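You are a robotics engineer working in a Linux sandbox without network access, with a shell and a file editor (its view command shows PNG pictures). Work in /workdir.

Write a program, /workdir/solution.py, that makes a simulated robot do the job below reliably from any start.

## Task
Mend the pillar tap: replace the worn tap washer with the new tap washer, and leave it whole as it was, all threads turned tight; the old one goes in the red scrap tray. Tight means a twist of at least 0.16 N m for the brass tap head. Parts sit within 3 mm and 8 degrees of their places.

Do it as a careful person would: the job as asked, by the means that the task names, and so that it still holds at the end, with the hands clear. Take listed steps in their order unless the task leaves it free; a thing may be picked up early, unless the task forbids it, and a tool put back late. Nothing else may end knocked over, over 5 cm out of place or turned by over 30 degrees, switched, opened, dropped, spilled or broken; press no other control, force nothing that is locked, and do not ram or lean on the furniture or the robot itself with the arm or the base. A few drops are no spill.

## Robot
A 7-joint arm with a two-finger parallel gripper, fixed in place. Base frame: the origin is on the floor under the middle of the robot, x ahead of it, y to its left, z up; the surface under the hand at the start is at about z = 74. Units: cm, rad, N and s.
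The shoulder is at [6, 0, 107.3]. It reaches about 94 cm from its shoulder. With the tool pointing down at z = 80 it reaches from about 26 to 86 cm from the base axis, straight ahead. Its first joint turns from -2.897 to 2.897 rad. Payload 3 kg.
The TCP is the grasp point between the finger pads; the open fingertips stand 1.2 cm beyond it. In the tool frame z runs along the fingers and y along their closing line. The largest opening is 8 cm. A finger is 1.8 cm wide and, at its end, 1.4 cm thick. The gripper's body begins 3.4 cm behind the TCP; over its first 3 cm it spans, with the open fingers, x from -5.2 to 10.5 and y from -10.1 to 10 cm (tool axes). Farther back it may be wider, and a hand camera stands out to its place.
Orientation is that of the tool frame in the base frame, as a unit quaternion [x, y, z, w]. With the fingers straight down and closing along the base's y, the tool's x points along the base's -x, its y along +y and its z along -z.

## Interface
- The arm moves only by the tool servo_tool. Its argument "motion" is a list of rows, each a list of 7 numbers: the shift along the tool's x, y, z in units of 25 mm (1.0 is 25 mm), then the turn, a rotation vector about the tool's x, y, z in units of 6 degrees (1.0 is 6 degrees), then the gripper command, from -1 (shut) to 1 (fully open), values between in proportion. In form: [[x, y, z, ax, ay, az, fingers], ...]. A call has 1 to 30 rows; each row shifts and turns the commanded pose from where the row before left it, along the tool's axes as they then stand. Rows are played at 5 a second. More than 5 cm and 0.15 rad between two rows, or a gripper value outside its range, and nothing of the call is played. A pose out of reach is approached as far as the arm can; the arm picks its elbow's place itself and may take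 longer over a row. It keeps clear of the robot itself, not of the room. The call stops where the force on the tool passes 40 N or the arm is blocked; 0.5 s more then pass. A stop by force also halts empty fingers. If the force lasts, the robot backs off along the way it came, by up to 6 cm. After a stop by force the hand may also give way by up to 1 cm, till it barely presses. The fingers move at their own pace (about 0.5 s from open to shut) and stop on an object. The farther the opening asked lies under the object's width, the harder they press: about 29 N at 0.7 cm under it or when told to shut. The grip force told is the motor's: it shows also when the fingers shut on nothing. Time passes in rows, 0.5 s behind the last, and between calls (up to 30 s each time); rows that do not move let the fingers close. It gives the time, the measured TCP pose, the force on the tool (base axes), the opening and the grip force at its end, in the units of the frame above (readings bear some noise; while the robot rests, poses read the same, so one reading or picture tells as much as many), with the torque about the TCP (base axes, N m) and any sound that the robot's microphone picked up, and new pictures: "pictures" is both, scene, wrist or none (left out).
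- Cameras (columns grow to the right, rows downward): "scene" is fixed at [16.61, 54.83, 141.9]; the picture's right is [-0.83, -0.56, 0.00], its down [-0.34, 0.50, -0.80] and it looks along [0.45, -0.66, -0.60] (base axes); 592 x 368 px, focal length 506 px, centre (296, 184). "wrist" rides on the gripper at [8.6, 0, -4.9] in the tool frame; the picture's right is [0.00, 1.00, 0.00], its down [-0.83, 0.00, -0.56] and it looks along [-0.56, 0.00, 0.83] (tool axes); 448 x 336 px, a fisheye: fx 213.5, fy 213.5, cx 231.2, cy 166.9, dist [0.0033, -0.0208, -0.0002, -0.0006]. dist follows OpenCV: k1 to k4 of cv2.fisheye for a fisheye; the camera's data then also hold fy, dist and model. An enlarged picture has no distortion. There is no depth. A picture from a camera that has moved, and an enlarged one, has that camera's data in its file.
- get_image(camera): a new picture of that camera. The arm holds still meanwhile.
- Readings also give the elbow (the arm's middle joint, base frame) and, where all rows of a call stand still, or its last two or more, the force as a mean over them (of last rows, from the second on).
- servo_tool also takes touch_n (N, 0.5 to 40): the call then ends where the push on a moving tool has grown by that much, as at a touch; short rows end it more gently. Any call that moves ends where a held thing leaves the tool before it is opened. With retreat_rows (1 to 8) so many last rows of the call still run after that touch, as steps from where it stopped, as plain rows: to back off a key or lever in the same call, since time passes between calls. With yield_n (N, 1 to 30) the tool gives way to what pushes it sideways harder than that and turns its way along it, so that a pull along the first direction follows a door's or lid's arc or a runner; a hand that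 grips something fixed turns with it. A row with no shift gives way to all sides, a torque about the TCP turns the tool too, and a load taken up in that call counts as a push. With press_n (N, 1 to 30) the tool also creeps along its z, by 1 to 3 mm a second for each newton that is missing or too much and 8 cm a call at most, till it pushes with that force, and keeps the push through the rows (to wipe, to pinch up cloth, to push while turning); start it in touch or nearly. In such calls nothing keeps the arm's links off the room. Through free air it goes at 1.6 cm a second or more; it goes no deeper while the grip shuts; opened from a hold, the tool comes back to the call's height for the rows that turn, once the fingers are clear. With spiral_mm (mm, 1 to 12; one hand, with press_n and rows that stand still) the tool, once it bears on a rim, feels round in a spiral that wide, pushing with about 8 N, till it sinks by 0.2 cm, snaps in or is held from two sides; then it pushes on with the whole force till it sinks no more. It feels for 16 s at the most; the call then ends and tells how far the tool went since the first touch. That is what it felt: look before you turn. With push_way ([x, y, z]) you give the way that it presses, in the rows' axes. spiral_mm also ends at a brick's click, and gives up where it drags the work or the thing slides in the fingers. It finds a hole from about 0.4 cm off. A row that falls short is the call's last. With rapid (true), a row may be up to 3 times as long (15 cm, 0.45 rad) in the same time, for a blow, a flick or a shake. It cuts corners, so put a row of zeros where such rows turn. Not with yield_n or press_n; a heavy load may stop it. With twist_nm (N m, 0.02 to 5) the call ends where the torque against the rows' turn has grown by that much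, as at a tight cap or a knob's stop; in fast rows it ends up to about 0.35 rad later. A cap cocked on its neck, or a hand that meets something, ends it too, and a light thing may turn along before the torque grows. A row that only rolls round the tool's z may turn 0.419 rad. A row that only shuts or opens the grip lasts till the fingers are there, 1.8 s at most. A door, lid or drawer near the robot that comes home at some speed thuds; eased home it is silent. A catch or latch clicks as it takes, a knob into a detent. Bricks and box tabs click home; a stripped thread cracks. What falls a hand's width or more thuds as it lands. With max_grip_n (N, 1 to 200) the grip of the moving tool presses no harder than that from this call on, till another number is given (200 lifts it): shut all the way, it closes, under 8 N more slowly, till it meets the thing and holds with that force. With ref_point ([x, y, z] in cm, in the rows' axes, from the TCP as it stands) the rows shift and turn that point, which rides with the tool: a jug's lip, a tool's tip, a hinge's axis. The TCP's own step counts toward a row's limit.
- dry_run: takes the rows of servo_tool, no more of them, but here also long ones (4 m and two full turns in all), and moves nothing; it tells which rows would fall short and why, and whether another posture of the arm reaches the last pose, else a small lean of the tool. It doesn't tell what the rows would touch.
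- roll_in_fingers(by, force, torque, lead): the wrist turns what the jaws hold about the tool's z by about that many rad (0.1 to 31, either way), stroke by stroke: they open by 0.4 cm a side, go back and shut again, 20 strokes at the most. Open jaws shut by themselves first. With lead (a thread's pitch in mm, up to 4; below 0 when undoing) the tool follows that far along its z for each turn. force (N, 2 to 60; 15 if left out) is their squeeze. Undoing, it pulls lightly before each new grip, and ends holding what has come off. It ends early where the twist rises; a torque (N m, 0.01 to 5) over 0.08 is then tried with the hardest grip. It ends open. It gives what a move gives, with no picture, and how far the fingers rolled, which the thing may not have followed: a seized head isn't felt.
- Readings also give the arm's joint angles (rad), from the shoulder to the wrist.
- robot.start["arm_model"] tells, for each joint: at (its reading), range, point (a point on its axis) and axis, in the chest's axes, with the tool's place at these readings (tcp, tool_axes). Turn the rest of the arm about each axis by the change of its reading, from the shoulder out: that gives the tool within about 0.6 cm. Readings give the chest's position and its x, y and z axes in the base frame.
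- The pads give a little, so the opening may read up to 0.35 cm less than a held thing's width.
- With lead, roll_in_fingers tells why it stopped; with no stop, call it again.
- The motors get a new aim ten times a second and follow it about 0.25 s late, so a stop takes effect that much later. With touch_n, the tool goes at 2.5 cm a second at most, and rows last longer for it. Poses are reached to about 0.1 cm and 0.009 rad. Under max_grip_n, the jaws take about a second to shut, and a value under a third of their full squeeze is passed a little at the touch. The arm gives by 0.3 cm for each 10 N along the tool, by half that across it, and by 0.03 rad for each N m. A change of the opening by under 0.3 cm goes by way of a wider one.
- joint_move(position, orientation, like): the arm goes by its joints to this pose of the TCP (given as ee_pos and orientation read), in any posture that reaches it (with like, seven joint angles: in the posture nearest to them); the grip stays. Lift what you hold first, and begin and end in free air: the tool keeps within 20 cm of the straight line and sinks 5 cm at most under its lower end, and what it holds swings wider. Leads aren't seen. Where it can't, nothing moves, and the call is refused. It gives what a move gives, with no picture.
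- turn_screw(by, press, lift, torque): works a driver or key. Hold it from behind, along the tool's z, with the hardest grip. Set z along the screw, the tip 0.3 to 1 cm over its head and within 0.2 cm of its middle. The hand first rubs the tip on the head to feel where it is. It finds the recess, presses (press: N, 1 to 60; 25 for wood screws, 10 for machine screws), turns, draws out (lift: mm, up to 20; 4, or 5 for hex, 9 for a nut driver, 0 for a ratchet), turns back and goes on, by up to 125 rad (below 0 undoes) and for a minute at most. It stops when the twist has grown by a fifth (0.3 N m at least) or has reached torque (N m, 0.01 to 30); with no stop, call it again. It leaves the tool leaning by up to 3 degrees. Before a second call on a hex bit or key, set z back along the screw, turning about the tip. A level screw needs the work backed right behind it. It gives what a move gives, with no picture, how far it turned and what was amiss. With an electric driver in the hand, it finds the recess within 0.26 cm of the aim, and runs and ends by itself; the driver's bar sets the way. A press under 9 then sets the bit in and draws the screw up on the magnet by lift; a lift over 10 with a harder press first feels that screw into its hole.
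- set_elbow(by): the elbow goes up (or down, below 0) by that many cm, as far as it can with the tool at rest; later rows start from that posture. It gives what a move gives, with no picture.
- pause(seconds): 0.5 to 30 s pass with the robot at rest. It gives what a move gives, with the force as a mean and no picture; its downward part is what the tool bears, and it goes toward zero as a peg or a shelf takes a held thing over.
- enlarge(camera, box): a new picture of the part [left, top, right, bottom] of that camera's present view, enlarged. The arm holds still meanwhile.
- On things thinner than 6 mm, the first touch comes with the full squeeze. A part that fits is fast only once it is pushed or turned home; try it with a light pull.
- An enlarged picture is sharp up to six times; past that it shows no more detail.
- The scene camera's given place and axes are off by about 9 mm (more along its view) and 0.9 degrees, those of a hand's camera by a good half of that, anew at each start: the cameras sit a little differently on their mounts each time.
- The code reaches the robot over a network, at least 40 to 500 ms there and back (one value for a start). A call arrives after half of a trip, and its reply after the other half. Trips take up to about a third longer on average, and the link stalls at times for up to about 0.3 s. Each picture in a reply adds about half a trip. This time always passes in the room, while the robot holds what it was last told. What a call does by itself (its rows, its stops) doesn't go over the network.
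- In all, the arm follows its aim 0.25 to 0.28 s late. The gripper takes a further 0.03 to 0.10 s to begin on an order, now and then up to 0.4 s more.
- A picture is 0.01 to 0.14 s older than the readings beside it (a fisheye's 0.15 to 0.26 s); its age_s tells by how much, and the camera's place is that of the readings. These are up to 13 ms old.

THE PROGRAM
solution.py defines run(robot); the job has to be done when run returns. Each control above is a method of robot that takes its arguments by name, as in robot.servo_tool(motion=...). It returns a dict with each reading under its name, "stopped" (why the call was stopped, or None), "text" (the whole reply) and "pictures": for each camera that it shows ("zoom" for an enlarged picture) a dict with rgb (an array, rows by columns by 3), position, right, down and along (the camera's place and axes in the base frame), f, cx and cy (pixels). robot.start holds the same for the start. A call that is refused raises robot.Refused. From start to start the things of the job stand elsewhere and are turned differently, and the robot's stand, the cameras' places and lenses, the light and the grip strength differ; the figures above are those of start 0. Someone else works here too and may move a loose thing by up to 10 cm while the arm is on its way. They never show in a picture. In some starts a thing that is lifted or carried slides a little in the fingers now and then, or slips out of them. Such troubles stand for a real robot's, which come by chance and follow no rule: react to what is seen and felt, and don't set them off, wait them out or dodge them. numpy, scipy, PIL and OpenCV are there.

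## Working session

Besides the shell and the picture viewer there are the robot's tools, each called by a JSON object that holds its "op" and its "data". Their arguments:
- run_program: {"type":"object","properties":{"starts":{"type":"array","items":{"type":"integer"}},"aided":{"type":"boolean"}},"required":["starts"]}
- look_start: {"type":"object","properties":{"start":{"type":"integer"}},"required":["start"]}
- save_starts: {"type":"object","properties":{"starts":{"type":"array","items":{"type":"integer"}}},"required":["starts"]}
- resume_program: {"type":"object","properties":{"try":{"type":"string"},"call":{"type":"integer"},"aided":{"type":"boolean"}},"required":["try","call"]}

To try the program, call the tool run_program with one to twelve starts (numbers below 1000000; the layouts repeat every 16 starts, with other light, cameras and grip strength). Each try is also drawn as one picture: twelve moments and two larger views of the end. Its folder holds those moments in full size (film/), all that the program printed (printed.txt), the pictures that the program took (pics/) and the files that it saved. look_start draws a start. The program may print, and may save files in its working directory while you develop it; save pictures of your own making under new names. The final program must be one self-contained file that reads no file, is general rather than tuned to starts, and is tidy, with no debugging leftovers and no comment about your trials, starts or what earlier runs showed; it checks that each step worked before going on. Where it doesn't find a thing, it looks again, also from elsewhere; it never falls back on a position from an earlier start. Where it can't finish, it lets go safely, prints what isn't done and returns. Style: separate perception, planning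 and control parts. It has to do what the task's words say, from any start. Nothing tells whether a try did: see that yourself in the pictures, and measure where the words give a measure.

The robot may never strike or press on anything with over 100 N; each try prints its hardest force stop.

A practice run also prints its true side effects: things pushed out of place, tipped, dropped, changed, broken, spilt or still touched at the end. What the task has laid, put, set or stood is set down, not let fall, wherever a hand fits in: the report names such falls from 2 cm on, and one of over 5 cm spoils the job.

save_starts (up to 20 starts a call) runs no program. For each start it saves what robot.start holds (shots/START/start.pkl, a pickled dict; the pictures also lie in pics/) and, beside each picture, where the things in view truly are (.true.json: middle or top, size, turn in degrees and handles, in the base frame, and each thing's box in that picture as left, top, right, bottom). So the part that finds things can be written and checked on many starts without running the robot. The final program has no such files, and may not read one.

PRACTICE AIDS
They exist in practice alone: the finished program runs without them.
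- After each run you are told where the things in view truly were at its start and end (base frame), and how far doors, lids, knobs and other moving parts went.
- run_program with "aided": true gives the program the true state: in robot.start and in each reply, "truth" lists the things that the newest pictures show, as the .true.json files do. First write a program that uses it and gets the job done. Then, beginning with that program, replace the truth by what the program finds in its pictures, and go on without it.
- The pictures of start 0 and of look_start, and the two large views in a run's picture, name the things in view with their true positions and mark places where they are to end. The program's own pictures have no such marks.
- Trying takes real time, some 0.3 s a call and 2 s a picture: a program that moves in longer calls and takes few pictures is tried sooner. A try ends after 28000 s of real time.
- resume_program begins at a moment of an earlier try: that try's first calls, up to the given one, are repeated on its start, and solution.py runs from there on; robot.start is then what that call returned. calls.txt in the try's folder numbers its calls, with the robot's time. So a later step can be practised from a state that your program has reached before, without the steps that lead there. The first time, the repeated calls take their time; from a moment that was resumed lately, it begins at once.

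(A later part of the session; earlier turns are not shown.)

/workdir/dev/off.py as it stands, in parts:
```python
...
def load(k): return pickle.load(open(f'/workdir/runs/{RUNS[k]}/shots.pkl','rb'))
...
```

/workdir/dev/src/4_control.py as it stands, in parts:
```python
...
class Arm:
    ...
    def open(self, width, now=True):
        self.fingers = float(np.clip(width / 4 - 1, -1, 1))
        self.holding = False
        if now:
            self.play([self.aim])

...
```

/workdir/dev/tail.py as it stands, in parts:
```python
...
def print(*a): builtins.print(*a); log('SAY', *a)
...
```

```bash
cd /workdir && cat dev/src/3_planning.py dev/src/4_control.py
```

```text
# ======================================================================== planning

# The hand's body, camera, rear block and wrist, as boxes (low corner, high corner) in the tool's frame.
HAND = np.array([[[-3.0, -10.2, -11.0], [3.0, 10.2, -3.4]], [[3.0, -2.1, -9.5], [11.6, 2.1, -3.4]],
                 [[-5.3, -3.0, -9.5], [-3.0, 3.0, -3.4]], [[-8.0, -8.0, -30.0], [8.0, 8.0, -11.0]]])
REACH = (33.0, 83.0)
LOOK_HEIGHT = 18.0       # of the tool over the table
HIGH = 32.0              # clear of the leaflets


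def finger_boxes(opening):
    side = opening / 2
    boxes = np.array([[[-0.9, side, -1.2], [0.9, side + 1.4, 1.2]], [[-1.1, side, -3.4], [1.1, side + 2.6, -1.2]]])
    return np.vstack([boxes, np.sort(boxes * [1, -1, 1], axis=1)])


def open_width(width):
    return min(8.0, width + 1.8)


def box_distance(boxes, points):
    if not len(points):
        return np.inf
    outside = np.maximum(np.maximum(boxes[:, :1] - points, points - boxes[:, 1:]), 0)
    return np.sqrt((outside ** 2).sum(2).min())


def lowest_corner(boxes, tool):
    up = tool.axes[2]
    return tool.z + np.minimum(boxes[:, 0] * up, boxes[:, 1] * up).sum(1).min()


def within_reach(point, limit=REACH[1]):
    radius = gap(point, 0)
    return at_height(point * np.clip(radius, REACH[0], limit) / radius, point[2])


def wrist_allows(tool):
    return WRIST_RANGE[0] <= tool_angles(tool)[0] - bearing(tool.position) <= WRIST_RANGE[1]


def survey_poses(point, table):
    """High poses from which the hand's camera sees the table round a point."""
    way = bearing(point)
    return [tool_pose(within_reach(at_height(point - back * heading(way), table + HIGH), 76), way + turn * DEG)
            for back, turn in ((16, 0), (3, -80), (3, 80))]


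def calibration_poses(cap):
    """Poses that show the cap from near and far, from all sides and in all parts of the picture."""
    way = bearing(cap)
    stations = [(0, 0, 13, 80, 0, 0), (0, 0, 3, 160, 0, 0), (0, 0, 3, 80, 0, 0), (3, 5, 8, 40, 0, 0),
                (0, 0, 5, 0, 0, 20), (0, 0, 5, 0, -20, 0), (-3, 0, 7, 0, 18, 0), (0, 0, 5, -40, 0, -20),
                (0, 0, 3, -80, 0, 0), (0, 0, 2, 0, 0, 0)]
    return [tool_pose(standing(cap, way + yaw * DEG).place([ahead, left, up]), way + yaw * DEG, pitch * DEG, roll * DEG)
            for ahead, left, up, yaw, pitch, roll in stations]


def screwed(pose, angle):
    """A pose on the tap's axis, carried along the thread; a positive angle undoes."""
    return pose.turned(angle * UP).shifted(THREAD_PITCH * angle / (2 * np.pi) * UP)


def nearest_turn(part, pose, yaw):
    """The same pose of an upright part, with the one of its like turns that is nearest to a yaw."""
    return pose @ standing([0, 0, 0], part.symmetry * np.round(wrapped(yaw - pose.yaw) / part.symmetry))


def tool_at(part, pose, pitch=0.0):
    """The tool at a part's grip, its yaw being the part's."""
    return pose @ tool_pose(part.grip_height * UP, 0, pitch)


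@dataclass
class Grasp:
    tool: Pose
    width: float
    squeeze: float


class Bench:
    """What stands where on the table, and the room that this leaves the hand."""

    def __init__(self, tap, views):
        self.tap = tap                    # at the table under its axis, x along the spout
        self.table = tap.z
        self.tray = None
        self.parts = {part: standing(tap.position + part.seat * UP) for part in (WORN, HEAD, HANDLE)}
        for view in views:
            self.tray = find_tray(view, self.table) or self.tray
        places = [place for view in views for pixel in patches(NEW, view, self.table + 1)
                  for place in [at_height(view.on_level(pixel, self.table + 1), self.table)]
                  if view.shows("table", place + ring(3.0)).mean() > 0.6]
        if places:
            self.parts[NEW] = standing(max(places, key=lambda place: (gap(places, place) < 2).sum()))
        self.map_clutter(views)

    def map_clutter(self, views):
        """Takes whatever else covers the table to rise steeply behind its near edge, as a leaflet does."""
        cells = np.array([self.tap.position + ring(radius, corners=240) for radius in np.arange(1.0, 55.0)])
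        flat = cells.reshape(-1, 3)
        known = self.over_board(flat, 1.5) | self.over_tray(flat, 2.0)
        if NEW in self.parts:
            known |= gap(flat, self.parts[NEW].position) < 3
        covered = ~(bare_table(views, flat) | known).reshape(cells.shape[:2])
        depth = np.zeros(covered.shape)
        for index in range(1, len(depth)):
            depth[index] = (depth[index - 1] + 1) * covered[index]
        self.open_cells = cells[~covered]
        self.clutter = (cells + np.minimum(1.9 * depth - 1, 27)[..., None] * UP)[covered]

    def over_board(self, points, margin=0.0):
        along, across, _ = self.tap.local(points).T
        return (along > BOARD_ALONG[0] - margin) & (along < BOARD_ALONG[1] + margin) & (abs(across) < BOARD_ACROSS + margin)

    def over_tray(self, points, margin=0.0):
        if self.tray is None:
            return np.zeros(np.shape(points)[:-1], bool)
        return (np.abs(self.tray.local(points))[..., :2] < TRAY_SIZE[:2] / 2 + margin).all(-1)

    def on_tap(self, part, pose):
        middle = pose.place(part.middle)
        return gap(middle, self.tap.position) < 10 and middle[2] > self.table + 6.5

    def bore(self):
        """The hollow of the open tap, whose wall mirrors the washers."""
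        return [self.tap.place(lathe((1.45, WORN.seat), (1.45, RIM_TOP)))]

    def obstacles(self, without=None):
        column = lathe(*[(2.1, z) for z in np.linspace(BOARD_TOP, RIM_TOP, 8)], corners=12)
        spout = lattice(np.arange(3.0, 9.5), [-0.9, 0, 0.9], [6.0, 7.5, 8.7])
        bend = lattice(np.arange(5.0, 9.5), [-0.6, 0.6], [9.7])
        board = lattice(np.arange(BOARD_ALONG[0], BOARD_ALONG[1] + 0.1), np.arange(-BOARD_ACROSS, BOARD_ACROSS + 0.1),
                        [BOARD_TOP])
        points = [self.clutter, self.tap.place(np.vstack([column, spout, bend, board]))]
        points += [pose.place(part.points) for part, pose in self.parts.items() if part is not without]
        if self.tray is not None:
            top = lattice(np.linspace(-0.5, 0.5, 21), np.linspace(-0.5, 0.5, 17), [0.5, 1.0])
            points.append(self.tray.place(top[np.abs(top[:, :2]).max(1) > 0.49] * TRAY_SIZE))
        return np.vstack(points)

    def room(self, tool, boxes, obstacles):
        """The least distance from some boxes that ride with the tool to the table and the obstacles."""
        near = obstacles[gap(obstacles, tool.position) < 26]
        return min(box_distance(boxes, tool.local(near)), lowest_corner(boxes, tool) - self.table)

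    def ease(self, tool, opening, obstacles):
        """How freely the hand comes down to a pose; None where it doesn't fit."""
        way_in = [tool.shifted(rise * UP) for rise in (0, 2, 5, 9)]
        body = min(self.room(pose, HAND, obstacles) for pose in way_in)
        fingers = min(self.room(pose, finger_boxes(opening), obstacles) for pose in way_in)
        if body < 0.3 or fingers < 0.1 or not wrist_allows(tool):
            return None
        swing = abs(tool_angles(tool)[0] - bearing(tool.position) - 20 * DEG)
        return min(body, 3.0) + min(fingers, 1.0) - 0.15 * swing

    def route(self, start, goal, opening, load=None):
        """Up, across and down, with the hand and its load (points in the tool's frame) clear of all."""
        boxes = np.vstack([HAND, finger_boxes(opening)])
        if load is not None:
            boxes = np.vstack([boxes, [[load.min(0), load.max(0)]]])
        obstacles = self.obstacles()
        z = max(start.z, goal.z)
        while z < self.table + HIGH:
            across = between(start.lifted_to(z), goal.lifted_to(z), 2.0, 0.2)
            at_ends = min(self.room(end.lifted_to(z), boxes, obstacles) for end in (start, goal))
            if min(self.room(pose, boxes, obstacles) for pose in across) > np.clip(at_ends - 0.3, 0.5, 1.5):
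                break
            z += 1.5
        return [start.lifted_to(z), goal.lifted_to(z), goal]

    def viewpoints(self, point, without=None):
        """Two poses with room for the hand that show a point from different sides, nothing in between."""
        obstacles = self.obstacles(without)
        screens = obstacles[(gap(obstacles, point) < 15) & (obstacles[:, 2] > point[2] + 1.5)]
        boxes = np.vstack([HAND, finger_boxes(6.0)])
        options = []
        for turn in np.arange(-90, 181, 30) * DEG:
            tool = tool_pose(within_reach(at_height(point, max(self.table + LOOK_HEIGHT, point[2] + 5))),
                             bearing(point) + turn)
            while tool.z < self.table + HIGH and self.room(tool, boxes, obstacles) < 1.2:
                tool = tool.shifted(2 * UP)
            sight = point + np.linspace(0.1, 0.9, 12)[:, None] * (tool.place([8.6, 0, -4.9]) - point)
            view = np.linalg.norm(screens[:, None] - sight, axis=2).min(initial=3.5)
            options.append((view - 0.1 * tool.z - 0.2 * abs(turn - 20 * DEG), turn, tool))
        pairs = [pair for pair in itertools.combinations(options, 2) if 80 * DEG < pair[1][1] - pair[0][1] < 160 * DEG]
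        return [tool for _, _, tool in max(pairs, key=lambda pair: pair[0][0] + pair[1][0])]

    def free_spots(self, near):
        """Places to put a part down, the nearest first, well away from everything else."""
        obstacles = self.obstacles()
        spots = self.tap.position + lattice(np.arange(-36, 37, 2.0), np.arange(-36, 37, 2.0), [0])
        spots = spots[(gap(spots, 0) > REACH[0] + 4) & (gap(spots, 0) < REACH[1] - 5)]
        space = np.array([gap(obstacles, spot).min() for spot in spots])
        costs = gap(spots, near) + 5 * np.maximum(11 - space, 0)
        return spots[np.argsort(costs)][space[np.argsort(costs)] > 5]

    def grasps(self, part, pose, goal=None):
        """Ways to take a part, the best first. With a goal, the wrist must also suit that pose of the part."""
        obstacles = self.obstacles(part)
        options = []
        for spin in np.arange(0, 2 * np.pi - 0.01, part.symmetry):
            turn = standing([0, 0, 0], spin)
            tool = tool_at(part, pose @ turn)
            ease = self.ease(tool, open_width(part.grip_width), obstacles)
            if ease is not None and (goal is None or wrist_allows(tool_at(part, goal @ turn))):
                options.append((ease, Grasp(tool, part.grip_width, part.squeeze)))
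        return [grasp for _, grasp in sorted(options, key=lambda option: -option[0])]

    def set_downs(self, part, grip, spot):
        """Tool poses that stand a held part on a spot as upright as the hand allows, the best first."""
        obstacles = self.obstacles()
        options = []
        for turn, pitch in itertools.product(np.arange(-90, 181, 15) * DEG, np.arange(-4, 9) * 7.5 * DEG):
            tool = tool_pose(spot, bearing(spot) + turn, pitch)
            held = tool @ grip
            if abs(pitch) > 0.01 and held.tilt > (tool_pose(spot, 0) @ grip).tilt - 3 * DEG:
                continue
            tool = tool.shifted(at_height(spot - held.position, spot[2] - held.place(part.points)[:, 2].min()))
            ease = self.ease(tool, open_width(part.grip_width), obstacles)
            if ease is not None:
                options.append((ease - 20 * held.tilt, tool))
        return [tool for _, tool in sorted(options, key=lambda option: -option[0])]


# ========================================================================= control

class Mishap(Exception):
    """Something went wrong that another try may put right."""


class Arm:
    """Moves the hand by rows of servo_tool, and keeps track of the pose that it was told."""

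    def __init__(self, robot):
        self.robot = robot
        self.reading = robot.start
        self.aim = self.pose
        self.fingers = 1.0
        self.holding = False

    @property
    def pose(self):
        return Pose(self.reading["ee_pos"], Rotation.from_quat(self.reading["orientation"]).as_matrix())

    @property
    def width(self):
        return self.reading["width"]

    def rows(self, poses):
        rows = []
        for before, after in zip([self.aim] + poses, poses):
            step = before.inverse() @ after
            turn = Rotation.from_matrix(step.axes).as_rotvec()
            rows.append(np.r_[step.position / 2.5, turn / (6 * DEG), self.fingers].tolist())
        return rows

    def play(self, poses, **options):
        """One call. Returns why it was stopped, if it was."""
        self.reading = self.robot.servo_tool(motion=self.rows(poses), **options)
        stop = self.reading["stopped"] or ""
        self.aim = self.pose if stop or "press_n" in options else poses[-1]
        self.check_hold()
        return stop

    def rest(self, seconds=0.5):
        self.reading = self.robot.pause(seconds=seconds)
        self.check_hold()

    def check_hold(self):
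        if self.holding and (self.width < 0.3 or "left the tool" in (self.reading["stopped"] or "")):
            self.holding = False
            raise Mishap("the part slipped out of the fingers")

    def move(self, goal, pace=4.0, turn=0.13, **guards):
        """Goes to a pose. Returns False where one of the guards (touch_n, twist_nm) ended the move."""
        poses = between(self.aim, goal, pace, turn)
        while poses:
            stop = self.play(poses[:30], **guards)
            if stop and guards and "left the tool" not in stop:
                return False
            if stop and "left the tool" not in stop:
                raise Mishap(f"the arm was held up ({stop})")
            poses = between(self.aim, goal, pace, turn) if stop else poses[30:]
        return True

    def reaches(self, route):
        poses = [pose for start, goal in zip([self.aim] + route, route) for pose in between(start, goal, 30, 1.0)]
        return "short" not in self.robot.dry_run(motion=self.rows(poses))["text"]

    def settle(self, goal):
        """Creeps to a pose in free air, and takes up what the joints' friction leaves over."""
        self.move(goal, pace=0.5)
        for _ in range(3):
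            miss = goal.position - self.pose.position
            twist = Rotation.from_matrix(goal.axes @ self.pose.axes.T).as_rotvec()
            if np.linalg.norm(miss) < 0.07 and np.linalg.norm(twist) < 0.012:
                break
            self.aim = goal.shifted(-0.6 * miss).turned(-0.6 * twist)
            self.move(goal)

    def press(self, force, seconds=5, **options):
        """Pushes along the fingers, giving way to the side."""
        self.play([self.aim] * int(5 * seconds), press_n=force, **(options or {"yield_n": 1}))

    def open(self, width, now=True):
        self.fingers = float(np.clip(width / 4 - 1, -1, 1))
        self.holding = False
        if now:
            self.play([self.aim])

    def close(self, squeeze):
        self.fingers = -1.0
        self.play([self.aim] * 3, max_grip_n=squeeze)
        self.holding = self.width > 0.3


class Eyes:
    """Takes pictures and hands them out as views."""

    def __init__(self, robot, arm):
        self.robot, self.arm = robot, arm
        self.lens = robot.start["pictures"]["wrist"]
        self.on_tool = arm.pose.inverse() @ told_pose(self.lens)
        self.hues = {name: table_hue(picture["rgb"]) for name, picture in robot.start["pictures"].items()}
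        self.mounts = {name: Pose([0, 0, 0]) for name in self.hues}

    def view(self, picture, camera):
        return View(picture, self.hues[camera], self.mounts[camera])

    def overview(self, camera="wrist"):
        return self.view(self.robot.get_image(camera=camera)["pictures"][camera], camera)

    def close_up(self, point, radius):
        self.arm.rest()
        camera = Camera(self.lens, self.arm.pose @ self.on_tool @ self.mounts["wrist"])
        size = np.array(np.shape(self.lens["rgb"])[1::-1]) - 1
        half = np.clip(radius * camera.scale(point), 37, size[1] / 2 - 1)
        middle = np.clip(camera.project(point), half, size - half)
        box = np.r_[middle - half, middle + half].round().astype(int).tolist()
        return self.view(self.robot.enlarge(camera="wrist", box=box)["pictures"]["zoom"], "wrist")
```

```bash
cd /workdir && cat dev/src/5_job.py dev/tail.py; cat dev/ed.py l.sh
```

```text
# ============================================================================= job

TRIES = 8
TIGHT = 0.36             # N m; well over the least that counts as tight


class Job:
    def __init__(self, robot):
        self.robot = robot
        self.arm = Arm(robot)
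        self.eyes = Eyes(robot, self.arm)
        self.bench = None
        self.homes = {}      # part: its pose in the whole tap
        self.lost = {}       # part: where it was last known to be
        self.held = None     # the part in the hand,
        self.grip = None     # and its pose in the tool's frame

    def run(self):
        steps = [("find the tap", self.find_tap),
                 ("take the handle off", self.take_handle_off),
                 ("take the head out", self.take_head_out),
                 ("put the worn washer in the scrap tray", self.scrap_worn_washer),
                 ("put the new washer in", self.fit_new_washer),
                 ("screw the head in tight", self.fit_head),
                 ("push the handle on", self.fit_handle),
                 ("see that the worn washer is still in the tray", self.scrap_worn_washer)]
        while steps and self.persist(*steps[0]):
            steps.pop(0)
        self.withdraw()
        print("Not done: " + "; ".join(name for name, _ in steps) if steps else "The tap is mended.")

    def persist(self, name, step):
        """Tries a step, with the hand emptied before each new try."""
        for _ in range(TRIES):
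            try:
                self.empty_hand()
                step()
                return True
            except (Mishap, self.robot.Refused) as trouble:
                print(f"While trying to {name}: {trouble}")
        return False

    def empty_hand(self):
        """Notes a part that has slipped out as lost, and puts down one that is still held."""
        if self.held is None:
            return
        if not self.arm.holding:
            self.lost[self.held] = self.arm.pose.position
            self.held = None
        elif self.lifts_freely():
            self.park()
        else:
            self.release()

    def withdraw(self):
        try:
            self.empty_hand()
            table = self.bench.table if self.bench else TABLE_GUESS
            self.arm.move(self.arm.aim.lifted_to(max(self.arm.aim.z, table + HIGH)), pace=2.0)
        except (Mishap, self.robot.Refused) as trouble:
            print(f"While letting go: {trouble}")

    # ---- the steps

    def find_tap(self):
        """Finds the tap, and measures it and the hand camera's mount on the handle's blue cap."""
        views, cap = self.search_tap()
        self.bench = self.map_bench(views, cap)
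        sightings = []
        boxes = np.vstack([HAND, finger_boxes(8.0)])
        for tool in calibration_poses(cap):
            if len(sightings) < 3:
                tool = tool.shifted(1.5 * UP)
            if self.bench.room(tool, boxes, self.bench.obstacles()) < 0.7 or not self.arm.reaches([tool]):
                continue
            self.travel(tool)
            view = self.eyes.close_up(cap - 0.5 * UP, 4.0)
            pixel = cap_pixel(view, cap)
            if pixel is not None:
                sightings.append((view, pixel))
        if len(sightings) < 6:
            raise Mishap("the blue cap doesn't show from close by")
        mount, cap, misfit = calibrate(sightings, cap)
        if misfit > 0.1:
            raise Mishap("the views of the blue cap don't agree")
        self.eyes.mounts["wrist"] = mount
        close_ups = [view for view, _ in sightings]
        for view in views + close_ups:
            view.remount(mount)
        self.bench = self.map_bench(views, cap)
        self.homes[HANDLE] = self.bench.parts[HANDLE] = handle_on_tap(close_ups, cap)

    def take_handle_off(self):
        pose = self.locate(HANDLE)
        if self.bench.on_tap(HANDLE, pose):
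            self.take(HANDLE, pose, self.homes[HANDLE])
            self.lift()
            self.park()
            self.confirm(HANDLE, lambda pose: not self.bench.on_tap(HANDLE, pose), "is still on the tap")

    def take_head_out(self):
        pose = self.locate(HEAD)
        self.homes.setdefault(HEAD, standing(self.bench.tap.position + HEAD.seat * UP, pose.yaw))
        if self.bench.on_tap(HEAD, pose):
            if self.in_thread(pose):
                self.unscrew(pose)
            else:
                self.take(HEAD, pose)
            self.lift()
            self.park()
            self.confirm(HEAD, lambda pose: not self.bench.on_tap(HEAD, pose), "is still on the tap")

    def scrap_worn_washer(self):
        if WORN not in self.lost and self.bench.over_tray(self.bench.parts[WORN].position, -0.5):
            self.lost[WORN] = self.find_tray().position
            self.confirm(WORN, self.in_tray, "isn't in the tray")
            return
        self.take(WORN, self.locate(WORN))
        self.lift()
        for _ in range(TRIES):
            tray = self.find_tray()
            if self.set_down(tray.position + TRAY_FLOOR * UP, lambda: gap(self.find_tray(False).position, tray.position) < 1):
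                break
        self.confirm(WORN, self.in_tray, "isn't in the tray")

    def fit_new_washer(self):
        home = standing(self.bench.tap.position + NEW.seat * UP)

        def seated(pose):
            top = pose.place(NEW.height * UP) - home.place(NEW.height * UP)
            return abs(top[2]) < 0.25 and gap(top, 0) < 0.35

        pose = self.locate(NEW)
        if seated(pose):
            return
        self.fetch(NEW, pose)
        home = standing(home.position, (tool_pose(home.position, bearing(home.position)) @ self.grip).yaw)
        self.offer(home, RIM_TOP - NEW.seat)
        self.push_home(home, 0.15)
        self.release()
        self.confirm(NEW, seated, "isn't seated")

    def fit_head(self):
        home = self.homes[HEAD]
        pose = self.locate(HEAD)
        if not self.in_thread(pose):
            self.confirm(NEW, lambda pose: gap(pose.position, home.position) < 0.5, "has left its seat")
            self.fetch(HEAD, pose, home)
            self.offer(home, NEW.seat + NEW.height - HEAD.seat)
            self.push_home(home, 0.7)
            pose = self.arm.pose @ self.grip
        self.screw_in(standing(at_height(home.position, pose.z), pose.yaw))
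        self.release()
        self.confirm(HEAD, lambda pose: abs(pose.z - home.z) < 0.2, "isn't down on its seat")

    def fit_handle(self):
        home = self.homes[HANDLE]

        def in_place(pose):
            return (np.linalg.norm(pose.position - home.position) < 0.15 and pose.tilt < 5 * DEG
                    and abs(wrapped(pose.yaw - home.yaw, HANDLE.symmetry)) < 5 * DEG)

        self.fetch(HANDLE, self.locate(HANDLE), home)
        self.offer(home, HEAD.seat + HEAD.height - HANDLE.seat)
        self.push_home(home, 0.6)
        self.arm.move(self.arm.aim.shifted(-1.0 * UP), pace=0.1, touch_n=10)
        self.release()
        self.confirm(HANDLE, in_place, "isn't in its place")

    # ---- looking

    def search_tap(self):
        """Views from round the tap and the rough place of its cap; sweeps the table if no picture shows it."""
        arm, eyes = self.arm, self.eyes
        first = [eyes.overview("wrist"), eyes.overview("scene")]
        arm.move(arm.aim.lifted_to(max(arm.aim.z, TABLE_GUESS + HIGH)))
        tried = []
        for way in [None] + [angle * DEG for angle in (0, 45, 90, -45, -90)]:
            if way is not None:
                arm.move(tool_pose(at_height(45 * heading(way), TABLE_GUESS + HIGH + 5), way))
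                first = [eyes.overview("wrist"), eyes.overview("scene")]
            for guess in guess_tap(first)[:3]:
                if any(gap(guess, other) < 6 for other in tried):
                    continue
                tried.append(guess)
                views = []
                for tool in survey_poses(guess, TABLE_GUESS):
                    arm.move(tool)
                    views.append(eyes.overview())
                cap = find_cap(views)
                if cap is not None and gap(cap, guess) < 12:
                    return first[:1] + views, cap
        raise Mishap("no tap is in sight")

    @staticmethod
    def map_bench(views, cap):
        foot = cap - CAP_TOP * UP
        return Bench(standing(foot, find_spout(views, foot)), views)

    def look_round(self):
        """Overviews from here, then from higher up and from other places."""
        yield self.eyes.overview()
        yield self.eyes.overview("scene")
        tap = self.bench.tap.position
        side = 22 * heading(bearing(tap) + np.pi / 2)
        for point in (self.arm.aim.position, tap, 0.75 * tap + side, 0.75 * tap - side):
            for tool in survey_poses(point, self.bench.table):
                self.travel(tool)
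                yield self.eyes.overview()

    def find_tray(self, go=True):
        bench = self.bench
        if go and bench.tray is not None:
            self.travel(bench.viewpoints(bench.tray.position)[0])
        for view in self.look_round():
            tray = find_tray(view, bench.table)
            if tray is not None:
                bench.tray = tray
                return tray
        raise Mishap("the scrap tray isn't in sight")

    def locate(self, part):
        """The part's pose, looked for where it should be, and then wherever its colours show."""
        bench = self.bench
        expected = bench.parts.get(part)
        near = self.lost.pop(part, None)
        if near is None and expected is not None:
            near = expected.place(part.middle)
            pose = self.inspect(part, near, expected)
            if pose is not None:
                return pose
        near = self.lost[part] = bench.tap.position if near is None else near
        bench.parts.pop(part, None)
        self.travel(bench.viewpoints(at_height(near, bench.table))[0])
        tried = []
        for view in self.look_round():
            places = [view.on_level(pixel, bench.table + 1.2) for pixel in patches(part, view, bench.table + 1.2)]
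            places = [place for place in places if gap(bench.open_cells, place).min() < 1.5
                      and not any(gap(place, pose.place(other.middle)) < 1.5 for other, pose in bench.parts.items())]
            places.append(bench.tap.position + (part.seat + part.middle[2]) * UP)
            for place in sorted(places, key=lambda place: gap(place, near) + 2 * (place[2] - bench.table))[:4]:
                if all(np.linalg.norm(place - other) > 2 for other in tried):
                    tried.append(place)
                    pose = self.inspect(part, place)
                    if pose is not None:
                        del self.lost[part]
                        return pose
        raise Mishap(f"the {part.name} isn't in sight")

    def inspect(self, part, near, expected=None):
        """Measures the part's pose near a place, from two sides."""
        bench = self.bench
        views = []
        for tool in sorted(bench.viewpoints(near, None), key=lambda tool: abs(tool_angles(tool)[0] - tool_angles(self.arm.aim)[0])):
            self.travel(tool)
            views.append(self.eyes.close_up(near, part.size + (1.5 if expected else 3.5)))
        pose = estimate_pose(part, views, near, expected, bench.bore() if part in (WORN, NEW) else ())
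        if pose is None:
            return None
        if pose.tilt < 6 * DEG:
            top = pose.place(part.grip_height * UP)
            pose = standing(top - part.grip_height * UP, pose.yaw)
            pose = nearest_turn(part, pose, (expected or self.homes.get(part, pose)).yaw)
        bench.parts[part] = pose
        return pose

    def confirm(self, part, test, fault):
        if not test(self.locate(part)):
            raise Mishap(f"the {part.name} {fault}")

    def in_tray(self, pose):
        return self.bench.over_tray(pose.place(WORN.middle), -0.8) and pose.z < self.bench.table + 2

    def in_thread(self, pose):
        seat = self.bench.tap.position + HEAD.seat * UP
        return gap(pose.position, seat) < 0.4 and pose.z - seat[2] < 0.75

    def check_still(self, part, pose):
        """Makes sure that a part is still at the pose that was measured."""
        if self.bench.on_tap(part, pose):
            return
        middle = pose.place(part.middle)
        outlines = Outlines(part, [self.eyes.close_up(middle, part.size + 1)], middle, part.size + 0.5)
        now = outlines.fit(pose, np.array([0.3, 0.3, 0.01, 0.01, 0.01, 0.05]))
        if outlines.match(now) < 0.6 or gap(now.position, pose.position) > 0.25:
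            raise Mishap(f"the {part.name} has moved")

    def check_grip(self):
        """Looks how the held part sits in the fingers now."""
        part, tool = self.held, self.arm.pose
        view = self.eyes.close_up((tool @ self.grip).place(part.middle), part.size + 1)
        self.grip = estimate_grip(part, view, tool, self.grip) or self.grip

    # ---- handling

    def travel(self, goal):
        arm = self.arm
        load = self.grip.place(self.held.points) if self.held else None
        for pose in self.bench.route(arm.aim, goal, arm.width if self.held else 4 * arm.fingers + 4, load):
            if np.abs(pose.position - arm.aim.position).max() > 0.01 or not np.allclose(pose.axes, arm.aim.axes, atol=1e-3):
                arm.move(pose, pace=2.5 if self.held else 4.0)

    def take(self, part, pose, goal=None):
        for grasp in self.bench.grasps(part, pose, goal)[:8]:
            if self.arm.reaches([self.arm.aim.lifted_to(self.bench.table + LOOK_HEIGHT),
                                 grasp.tool.lifted_to(self.bench.table + LOOK_HEIGHT), grasp.tool]):
                return self.grasp(part, pose, grasp)
        raise Mishap(f"the hand doesn't fit round the {part.name}")

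    def grasp(self, part, pose, grasp):
        arm, tool = self.arm, grasp.tool
        arm.open(open_width(grasp.width))
        clear = pose.place(part.points)[:, 2].max() + 2.0 - tool.z
        self.travel(tool.shifted((clear + 1.5) * UP))
        self.check_still(part, pose)
        arm.settle(tool.shifted(clear * UP))
        if not arm.move(tool, pace=0.5, touch_n=6):
            arm.move(arm.aim.shifted(clear * UP), pace=1.0)
            raise Mishap(f"the fingers met something on their way to the {part.name}")
        arm.settle(tool)
        self.check_still(part, pose)
        self.shut_on(part, pose, grasp)

    def shut_on(self, part, pose, grasp):
        arm = self.arm
        miss = grasp.tool.local(arm.pose.position) * [part is not HANDLE, 0, 1]
        arm.close(grasp.squeeze)
        if abs(arm.width - grasp.width) > 0.3:
            arm.open(open_width(max(arm.width, grasp.width)))
            raise Mishap(f"the fingers didn't shut on the {part.name}")
        self.held, self.grip = part, (grasp.tool.inverse() @ pose).shifted(-miss)
        self.bench.parts.pop(part, None)

    def lift(self):
        """Draws the held part straight up, slowly while it may still be in the tap."""
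        arm = self.arm
        pose = arm.aim @ self.grip
        if self.bench.on_tap(self.held, pose):
            top = {HANDLE: HEAD.seat + HEAD.height, HEAD: WORN.seat + WORN.height}.get(self.held, RIM_TOP)
            arm.move(arm.aim.shifted(max(0.5, self.bench.table + top + 0.5 - pose.z) * UP), pace=0.3)
        arm.move(arm.aim.shifted(1.5 * UP), pace=1.0)

    def lifts_freely(self):
        """A light pull; the tool stays where it was if the held part is fast."""
        arm = self.arm
        start = arm.aim
        if arm.move(start.shifted(0.5 * UP), pace=0.1, touch_n=4.5):
            return True
        arm.move(start)
        return False

    def release(self):
        arm, part = self.arm, self.held
        self.bench.parts[part] = arm.pose @ self.grip
        self.held = None
        arm.open(open_width(arm.width))
        top = self.bench.parts[part].place(part.points)[:, 2].max()
        arm.move(arm.aim.lifted_to(max(arm.aim.z + 1, top + 2.5)), pace=1.5)

    def fetch(self, part, pose, goal=None):
        self.take(part, pose, goal)
        self.lift()

    def park(self):
        """Stands the held part on a free spot of the table."""
        self.lift()
        spots = self.bench.free_spots(self.arm.aim.position)
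        while len(spots):
            spot = spots[0]
            if self.set_down(spot, lambda: self.eyes.overview().shows("table", spot + ring(3.5)).mean() > 0.6):
                return
            spots = spots[gap(spots, spot) > 6]
        raise Mishap("the table has no free spot")

    def set_down(self, spot, still_free):
        """Lowers the held part till it touches, and lets go. Returns False where the spot won't do."""
        arm = self.arm
        tools = self.bench.set_downs(self.held, self.grip, spot)
        if not tools:
            return False
        self.travel(tools[0].shifted(8 * UP))
        self.check_grip()
        tools = self.bench.set_downs(self.held, self.grip, spot)
        if not tools or not still_free():
            return False
        self.travel(tools[0].shifted(8 * UP))
        arm.move(tools[0].shifted(1.8 * UP), pace=1.5)
        arm.move(tools[0].shifted(-1.0 * UP), pace=0.2, touch_n=2.5)
        if abs(arm.pose.z - tools[0].z) > 0.8:
            raise Mishap(f"the {self.held.name} didn't come down where it should")
        self.release()
        return True

    def offer(self, home, depth):
        """Brings the held part just over its place in the tap, into which it goes by depth."""
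        part = self.held
        self.travel((home @ self.grip.inverse()).shifted((depth + 2.5) * UP))
        self.check_grip()
        tool = home @ self.grip.inverse()
        if tool_pose(tool.position, 0).axes[:, 2] @ tool.axes[:, 2] < np.cos(8 * DEG) or \
                np.linalg.norm(home.local(tool.position) - part.grip_height * UP) > 0.7:
            raise Mishap(f"the {part.name} has shifted in the fingers")
        self.arm.settle(tool.shifted((depth + 0.4) * UP))

    def push_home(self, home, within):
        """Presses the held part gently into the tap, till its foot is within so much of its home."""
        for options in ({}, {}, {"spiral_mm": 4}):
            self.arm.press(4, **options)
            if (self.arm.pose @ self.grip).z - home.z < within:
                return
        raise Mishap(f"the {self.held.name} doesn't go into its place")

    def grip_hexagon(self, pose, turn):
        """Grips the head where it sits in the tap, with the wrist near a turn from the line of the arm."""
        arm = self.arm
        grasp = Grasp(tool_at(HEAD, nearest_turn(HEAD, pose, bearing(pose.position) + turn)), HEAD.grip_width, HEAD.squeeze)
        if self.held is None:
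            self.grasp(HEAD, pose, grasp)
        else:
            self.held = None
            self.bench.parts[HEAD] = pose
            arm.open(open_width(HEAD.grip_width))
            arm.move(grasp.tool, turn=0.4)
            arm.settle(grasp.tool)
            self.shut_on(HEAD, pose, grasp)
        return grasp.tool

    def unscrew(self, pose):
        """Undoes the head by half turns, till a light pull lifts it."""
        for _ in range(12):
            tool = self.grip_hexagon(pose, -40 * DEG)
            self.arm.move(screwed(tool, 179.9 * DEG), turn=0.2)
            pose = screwed(pose, np.pi)
            if self.lifts_freely():
                return
        raise Mishap("the head doesn't come out")

    def screw_in(self, pose):
        """Runs the head in by half turns till it bites, then tightens it degree by degree."""
        arm = self.arm
        for _ in range(12):
            tool = self.grip_hexagon(pose, 140 * DEG)
            if not arm.move(screwed(tool, -179.9 * DEG), turn=0.15, twist_nm=0.1):
                break
            pose = screwed(pose, -np.pi)
        for _ in range(35):
            arm.move(arm.aim.turned(-1.5 * DEG * UP))
            if arm.reading["wrist_torque"][2] > TIGHT:
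                return
        raise Mishap("the head doesn't come tight")


def run(robot):
    Job(robot).run()


# ------------------------------------------------------------------ dev only
import builtins, pickle, time, traceback, base64
np.set_printoptions(precision=2, suppress=True, linewidth=220)
LOG = open('log.txt', 'w')
TRUTH = {}; SHOTS = []; CALLS = [0]
NAMES = {HANDLE: ('cross handle', 45), HEAD: ('brass tap head', 90), WORN: ('worn tap washer', 0), NEW: ('new tap washer', 0)}
def log(*a): builtins.print(*a, file=LOG, flush=True)
def print(*a): builtins.print(*a); log('SAY', *a)
class Spy:
    def __init__(s, r): s.r = r; s.start = r.start; s.Refused = r.Refused
    def __getattr__(s, name):
        def call(**k):
            CALLS[0] += 1
            l = getattr(s.r, name)(**k)
            for t in l.get('truth', []):
                if 'centre' in t: TRUTH[t['name']] = t
            for c, p in (l.get('pictures') or {}).items():
                SHOTS.append(dict(pic=p, tag=f'{CALLS[0]} {c}', K=dict(TRUTH), p=l.get('ee_pos'), q=l.get('orientation')))
            opts = {a: b for a, b in k.items() if a != 'motion'}
            if name == 'servo_tool':
                P = Pose(l['ee_pos'], Rotation.from_quat(l['orientation']).as_matrix())
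                heard = [x for x in l['text'].split('\n') if x.startswith('heard')]
                log(f"  {CALLS[0]} n={len(k['motion'])} {opts or ''} p={P.position} a={(tool_angles(P)/DEG).round(1)} F={l['force']} Tz={l['wrist_torque'][2]} w={l['width']} g={l['finger_force']}", (l['stopped'] or '')[:70], *heard)
            elif name == 'dry_run': log(f"  {CALLS[0]} dry", l['text'][:200].replace('\n', ' | '))
            return l
        return call
def against(part, pose):
    t = TRUTH.get(NAMES[part][0])
    if pose is None or t is None: return ''
    return f"err={pose.place(part.middle) - t['centre']} tilt={pose.tilt/DEG:.1f}/{t['tilt']} dyaw={wrapped(pose.yaw - (t['yaw'] + NAMES[part][1]) * DEG, part.symmetry)/DEG:.1f}"
def wrap(owner, name, after):
    f = owner[name] if isinstance(owner, dict) else getattr(owner, name)
    def g(*a, **k):
        t0 = time.process_time(); r = f(*a, **k); after(r, time.process_time() - t0, *a); return r
    owner.__setitem__(name, g) if isinstance(owner, dict) else setattr(owner, name, g)
LASTMATCH = [0]
wrap(Outlines, 'match', lambda r, t, *a: LASTMATCH.__setitem__(0, r))
wrap(globals(), 'estimate_pose', lambda r, t, part, *a: log(f'EST {part.name} at call {CALLS[0]}', None if r is None else r.position, against(part, r), f'match={LASTMATCH[0]:.2f} {t:.1f}s'))
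def _grip(r, t, part, view, tool, grip):
    log(f'GRIP {part.name} at call {CALLS[0]}', None if r is None else f"shift={r.place(part.middle) - grip.place(part.middle)} swing={Rotation.from_matrix(r.axes @ grip.axes.T).as_rotvec()/DEG}", 'new', r and against(part, tool @ r), 'old', against(part, tool @ grip), f'match={LASTMATCH[0]:.2f} {t:.1f}s')
wrap(globals(), 'estimate_grip', _grip)
wrap(globals(), 'calibrate', lambda r, t, s, c: log('CAL', len(s), r[0].position, Rotation.from_matrix(r[0].axes).as_rotvec() / DEG, 'cap', r[1], 'true', TRUTH.get('cross handle', {}).get('centre'), f'misfit {r[2]:.3f}'))
def pack(job):
    P = lambda p: None if p is None else (p.position, p.axes)
    b = job.bench
    return dict(call=CALLS[0], aim=P(job.arm.aim), fingers=job.arm.fingers, holding=job.arm.holding, hues=job.eyes.hues, mount=P(job.eyes.mounts['wrist']), on_tool=P(job.eyes.on_tool),
                lens={k: (v if k != 'rgb' else None) for k, v in job.eyes.lens.items()}, homes={k.name: P(v) for k, v in job.homes.items()}, lost={k.name: v for k, v in job.lost.items()},
                held=job.held and job.held.name, grip=P(job.grip), tap=P(b.tap), tray=P(b.tray), parts={k.name: P(v) for k, v in b.parts.items()}, cells=b.open_cells.astype(np.float16), clutter=b.clutter.astype(np.float16))
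def unpack(robot, s):
    P = lambda p: None if p is None else Pose(*p); N = {p.name: p for p in NAMES}
    job = Job.__new__(Job); job.robot = robot; CALLS[0] = s['call']
    job.arm = a = Arm.__new__(Arm); a.robot = robot; a.reading = robot.start; a.aim = P(s['aim']); a.fingers = s['fingers']; a.holding = s['holding']
    job.eyes = e = Eyes.__new__(Eyes); e.robot, e.arm = robot, a; e.lens = dict(s['lens'], rgb=np.zeros((336, 448, 3))); e.on_tool = P(s['on_tool']); e.hues = s['hues']; e.mounts = dict(scene=Pose([0, 0, 0]), wrist=P(s['mount']))
    job.bench = b = Bench.__new__(Bench); b.tap = P(s['tap']); b.table = b.tap.z; b.tray = P(s['tray']); b.parts = {N[k]: P(v) for k, v in s['parts'].items()}; b.open_cells = s['cells'].astype(float); b.clutter = s['clutter'].astype(float)
    job.homes = {N[k]: P(v) for k, v in s['homes'].items()}; job.lost = {N[k]: v for k, v in s['lost'].items()}; job.held = s['held'] and N[s['held']]; job.grip = P(s['grip'])
    for k, v in vars(FRESH).items(): vars(job).setdefault(k, v)
    return job
class FRESH: pass
POINTS = []; SKIP = []
_empty = Job.empty_hand; _persist = Job.persist; STEP = ['']
def persist(job, name, step):
    if SKIP:
        if name != SKIP[0]: return True
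        SKIP.clear()
    STEP[0] = name; return _persist(job, name, step)
def empty_hand(job):
    if job.bench is not None:
        POINTS.append(dict(pack(job), step=STEP[0])); log(f'STEP {STEP[0]} POINT call={CALLS[0]} t={job.arm.reading["t"]}')
    _empty(job)
Job.persist = persist; Job.empty_hand = empty_hand
STATE = None; EXPERIMENT = None
def run(robot):
    spy = Spy(robot)
    try:
        if STATE:
            s = pickle.loads(base64.b64decode(STATE)); job = unpack(spy, s); SKIP.append(s['step'])
        else: job = Job(spy)
        EXPERIMENT(job) if EXPERIMENT else job.run()
    except Exception:
        print(traceback.format_exc()[-1500:])
    pickle.dump(POINTS, open('points.pkl', 'wb')); pickle.dump(SHOTS, open('shots.pkl', 'wb'))
import glob
def rep(old,new,count=1):
    hits=[p for p in sorted(glob.glob('/workdir/dev/src/*.py')) if old in open(p).read()]
    assert len(hits)==1,(hits,old)
    s=open(hits[0]).read(); assert count==0 or s.count(old)==count,(s.count(old),old)
    open(hits[0],'w').write(s.replace(old,new))
def cut(start,end,new):
    """replace from `start` up to (not including) `end`"""
    hits=[p for p in sorted(glob.glob('/workdir/dev/src/*.py')) if start in open(p).read()]
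    assert len(hits)==1,(hits,start)
    s=open(hits[0]).read(); i=s.index(start); j=s.index(end,i+len(start)) if end else len(s)
    open(hits[0],'w').write(s[:i]+new+s[j:])
#!/bin/bash
# l.sh RUNGLOB : summary lines of the logs
for d in runs/$1; do echo "== $d"; grep -v '^  ' $d/log.txt | cut -c1-${2:-200}; done
```

```bash
cd /workdir && bash l.sh '017_*' 220 | head -60; cat dev/mshots.py; python - <<'P'
import pickle
S=pickle.load(open('runs/017_start0/shots.pkl','rb'))
for i,s in enumerate(S[:45]): print(i,s['tag'],s['p'])
P
```

```text
== runs/017_start0
CAL 10 [ 0.42  0.49 -0.42] [-0.16  0.21 -0.34] cap [66.74  9.08 89.1 ] true [66.8, 9.0, 88.2] misfit 0.019
STEP take the handle off POINT call=57 t=52.8
EST handle at call 64 [66.73  9.08 87.19] err=[-0.06  0.08 -0.06] tilt=0.4/0 dyaw=-0.1 match=0.93 0.1s
GRIP handle at call 84 shift=[-0.07  0.07  0.22] swing=[-0.26  5.29  0.02] new err=[ 0.07  0.05 -0.18] tilt=5.4/0 dyaw=0.1 old err=[ 0.03 -0.04  0.04] tilt=0.3/0 dyaw=0.2 match=0.90 0.1s
EST handle at call 98 [64.64 27.06 73.94] err=[-0.05  0.06 -0.11] tilt=0.2/0 dyaw=-0.2 match=0.96 0.1s
STEP take the head out POINT call=98 t=104.0
EST tap head at call 104 [66.77  9.08 81.98] err=[-0.05  0.09 -0.02] tilt=0.4/0 dyaw=0.5 match=0.96 0.2s
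GRIP tap head at call 173 shift=[-0.37  0.02  0.15] swing=[-0.23  2.65 -0.15] new err=[ 0.2   0.12 -0.2 ] tilt=2.5/0 dyaw=-0.2 old err=[-0.14 -0.03 -0.05] tilt=0.2/0 dyaw=-0.4 match=0.97 0.1s
EST tap head at call 187 [ 62.54 -10.98  73.97] err=[-0.07  0.03 -0.03] tilt=0.3/0 dyaw=0.1 match=0.98 0.2s
STEP put the worn washer in the scrap tray POINT call=187 t=234.4
EST worn washer at call 193 None  match=0.00 0.2s
EST worn washer at call 201 None  match=0.00 0.0s
EST worn washer at call 207 None  match=0.00 0.1s
EST worn washer at call 214 None  match=0.00 0.0s
EST worn washer at call 224 None  match=0.00 0.0s
EST worn washer at call 235 None  match=0.00 0.2s
EST worn washer at call 245 None  match=0.00 0.0s
EST worn washer at call 255 None  match=0.00 0.0s
EST worn washer at call 265 None  match=0.00 0.1s
EST worn washer at call 275 None  match=0.00 0.2s
EST worn washer at call 292 None  match=0.00 0.0s
EST worn washer at call 304 None  match=0.00 0.0s
SAY While trying to put the worn washer in the scrap tray: the worn washer isn't in sight
STEP put the worn washer in the scrap tray POINT call=304 t=419.9
EST worn washer at call 312 None  match=0.00 0.0s
EST worn washer at call 318 None  match=0.00 0.1s
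EST worn washer at call 325 None  match=0.00 0.0s
EST worn washer at call 335 None  match=0.00 0.0s
EST worn washer at call 346 None  match=0.00 0.1s
EST worn washer at call 356 None  match=0.00 0.0s
EST worn washer at call 366 None  match=0.00 0.0s
EST worn washer at call 376 None  match=0.00 0.1s
EST worn washer at call 386 None  match=0.00 0.1s
EST worn washer at call 403 None  match=0.00 0.0s
EST worn washer at call 415 None  match=0.00 0.0s
SAY While trying to put the worn washer in the scrap tray: the worn washer isn't in sight
STEP put the worn washer in the scrap tray POINT call=415 t=589.7
EST worn washer at call 423 None  match=0.00 0.0s
EST worn washer at call 429 None  match=0.00 0.1s
EST worn washer at call 436 None  match=0.00 0.0s
EST worn washer at call 446 None  match=0.00 0.0s
EST worn washer at call 457 None  match=0.00 0.1s
EST worn washer at call 467 None  match=0.00 0.0s
EST worn washer at call 477 None  match=0.00 0.0s
EST worn washer at call 487 None  match=0.00 0.1s
EST worn washer at call 497 None  match=0.00 0.2s
EST worn washer at call 514 None  match=0.00 0.0s
EST worn washer at call 526 None  match=0.00 0.0s
SAY While trying to put the worn washer in the scrap tray: the worn washer isn't in sight
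STEP put the worn washer in the scrap tray POINT call=526 t=761.2
EST worn washer at call 534 None  match=0.00 0.0s
EST worn washer at call 540 None  match=0.00 0.1s
EST worn washer at call 547 None  match=0.00 0.0s
EST worn washer at call 557 None  match=0.00 0.0s
EST worn washer at call 568 None  match=0.00 0.1s
EST worn washer at call 578 None  match=0.00 0.0s
EST worn washer at call 588 None  match=0.00 0.0s
EST worn washer at call 598 None  match=0.00 0.1s
EST worn washer at call 608 None  match=0.00 0.2s
import sys,pickle,numpy as np
from PIL import Image,ImageDraw
def grid(items,out,cols,w=None):
    ims=[]
    for rgb,lab in items:
        i=Image.fromarray(np.asarray(rgb,np.uint8)).convert('RGB')
        if w: i=i.resize((w,int(i.height*w/i.width)),Image.LANCZOS)
        ImageDraw.Draw(i).text((3,3),lab,fill=(255,255,0)); ims.append(i)
    W=max(i.width for i in ims);H=max(i.height for i in ims)
    M=Image.new('RGB',(W*cols,H*((len(ims)+cols-1)//cols)))
    for k,i in enumerate(ims): M.paste(i,((k%cols)*W,(k//cols)*H))
    M.save(out)
if __name__=='__main__':
    s=pickle.load(open(sys.argv[1]+'/shots.pkl','rb'))
    idx=[int(x) for x in sys.argv[5:]] or range(len(s))
    grid([(s[i]['pic']['rgb'],f"{i} {s[i]['tag']}") for i in idx],sys.argv[2],int(sys.argv[3]),int(sys.argv[4]) or None)
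0 1 wrist None
1 2 scene None
2 5 wrist None
3 7 wrist None
4 9 wrist None
5 14 zoom None
6 19 zoom None
7 23 zoom None
8 28 zoom None
9 33 zoom None
10 37 zoom None
11 42 zoom None
12 47 zoom None
13 52 zoom None
14 57 zoom None
15 61 zoom None
16 64 zoom None
17 84 zoom None
18 85 wrist None
19 95 zoom None
20 98 zoom None
21 101 zoom None
22 104 zoom None
23 173 zoom None
24 174 wrist None
25 184 zoom None
26 187 zoom None
27 190 zoom None
28 193 zoom None
29 195 wrist None
30 198 zoom None
31 201 zoom None
32 204 zoom None
33 207 zoom None
34 208 scene None
35 211 zoom None
36 214 zoom None
37 217 wrist None
38 221 zoom None
39 224 zoom None
40 228 wrist None
41 232 zoom None
42 235 zoom None
43 238 wrist None
44 242 zoom None
```

```bash
cd /workdir && python dev/mshots.py runs/017_start0 tmp/m.png 4 380 17 23 21 25 27 28 29 19
```

```text
(no output)
```

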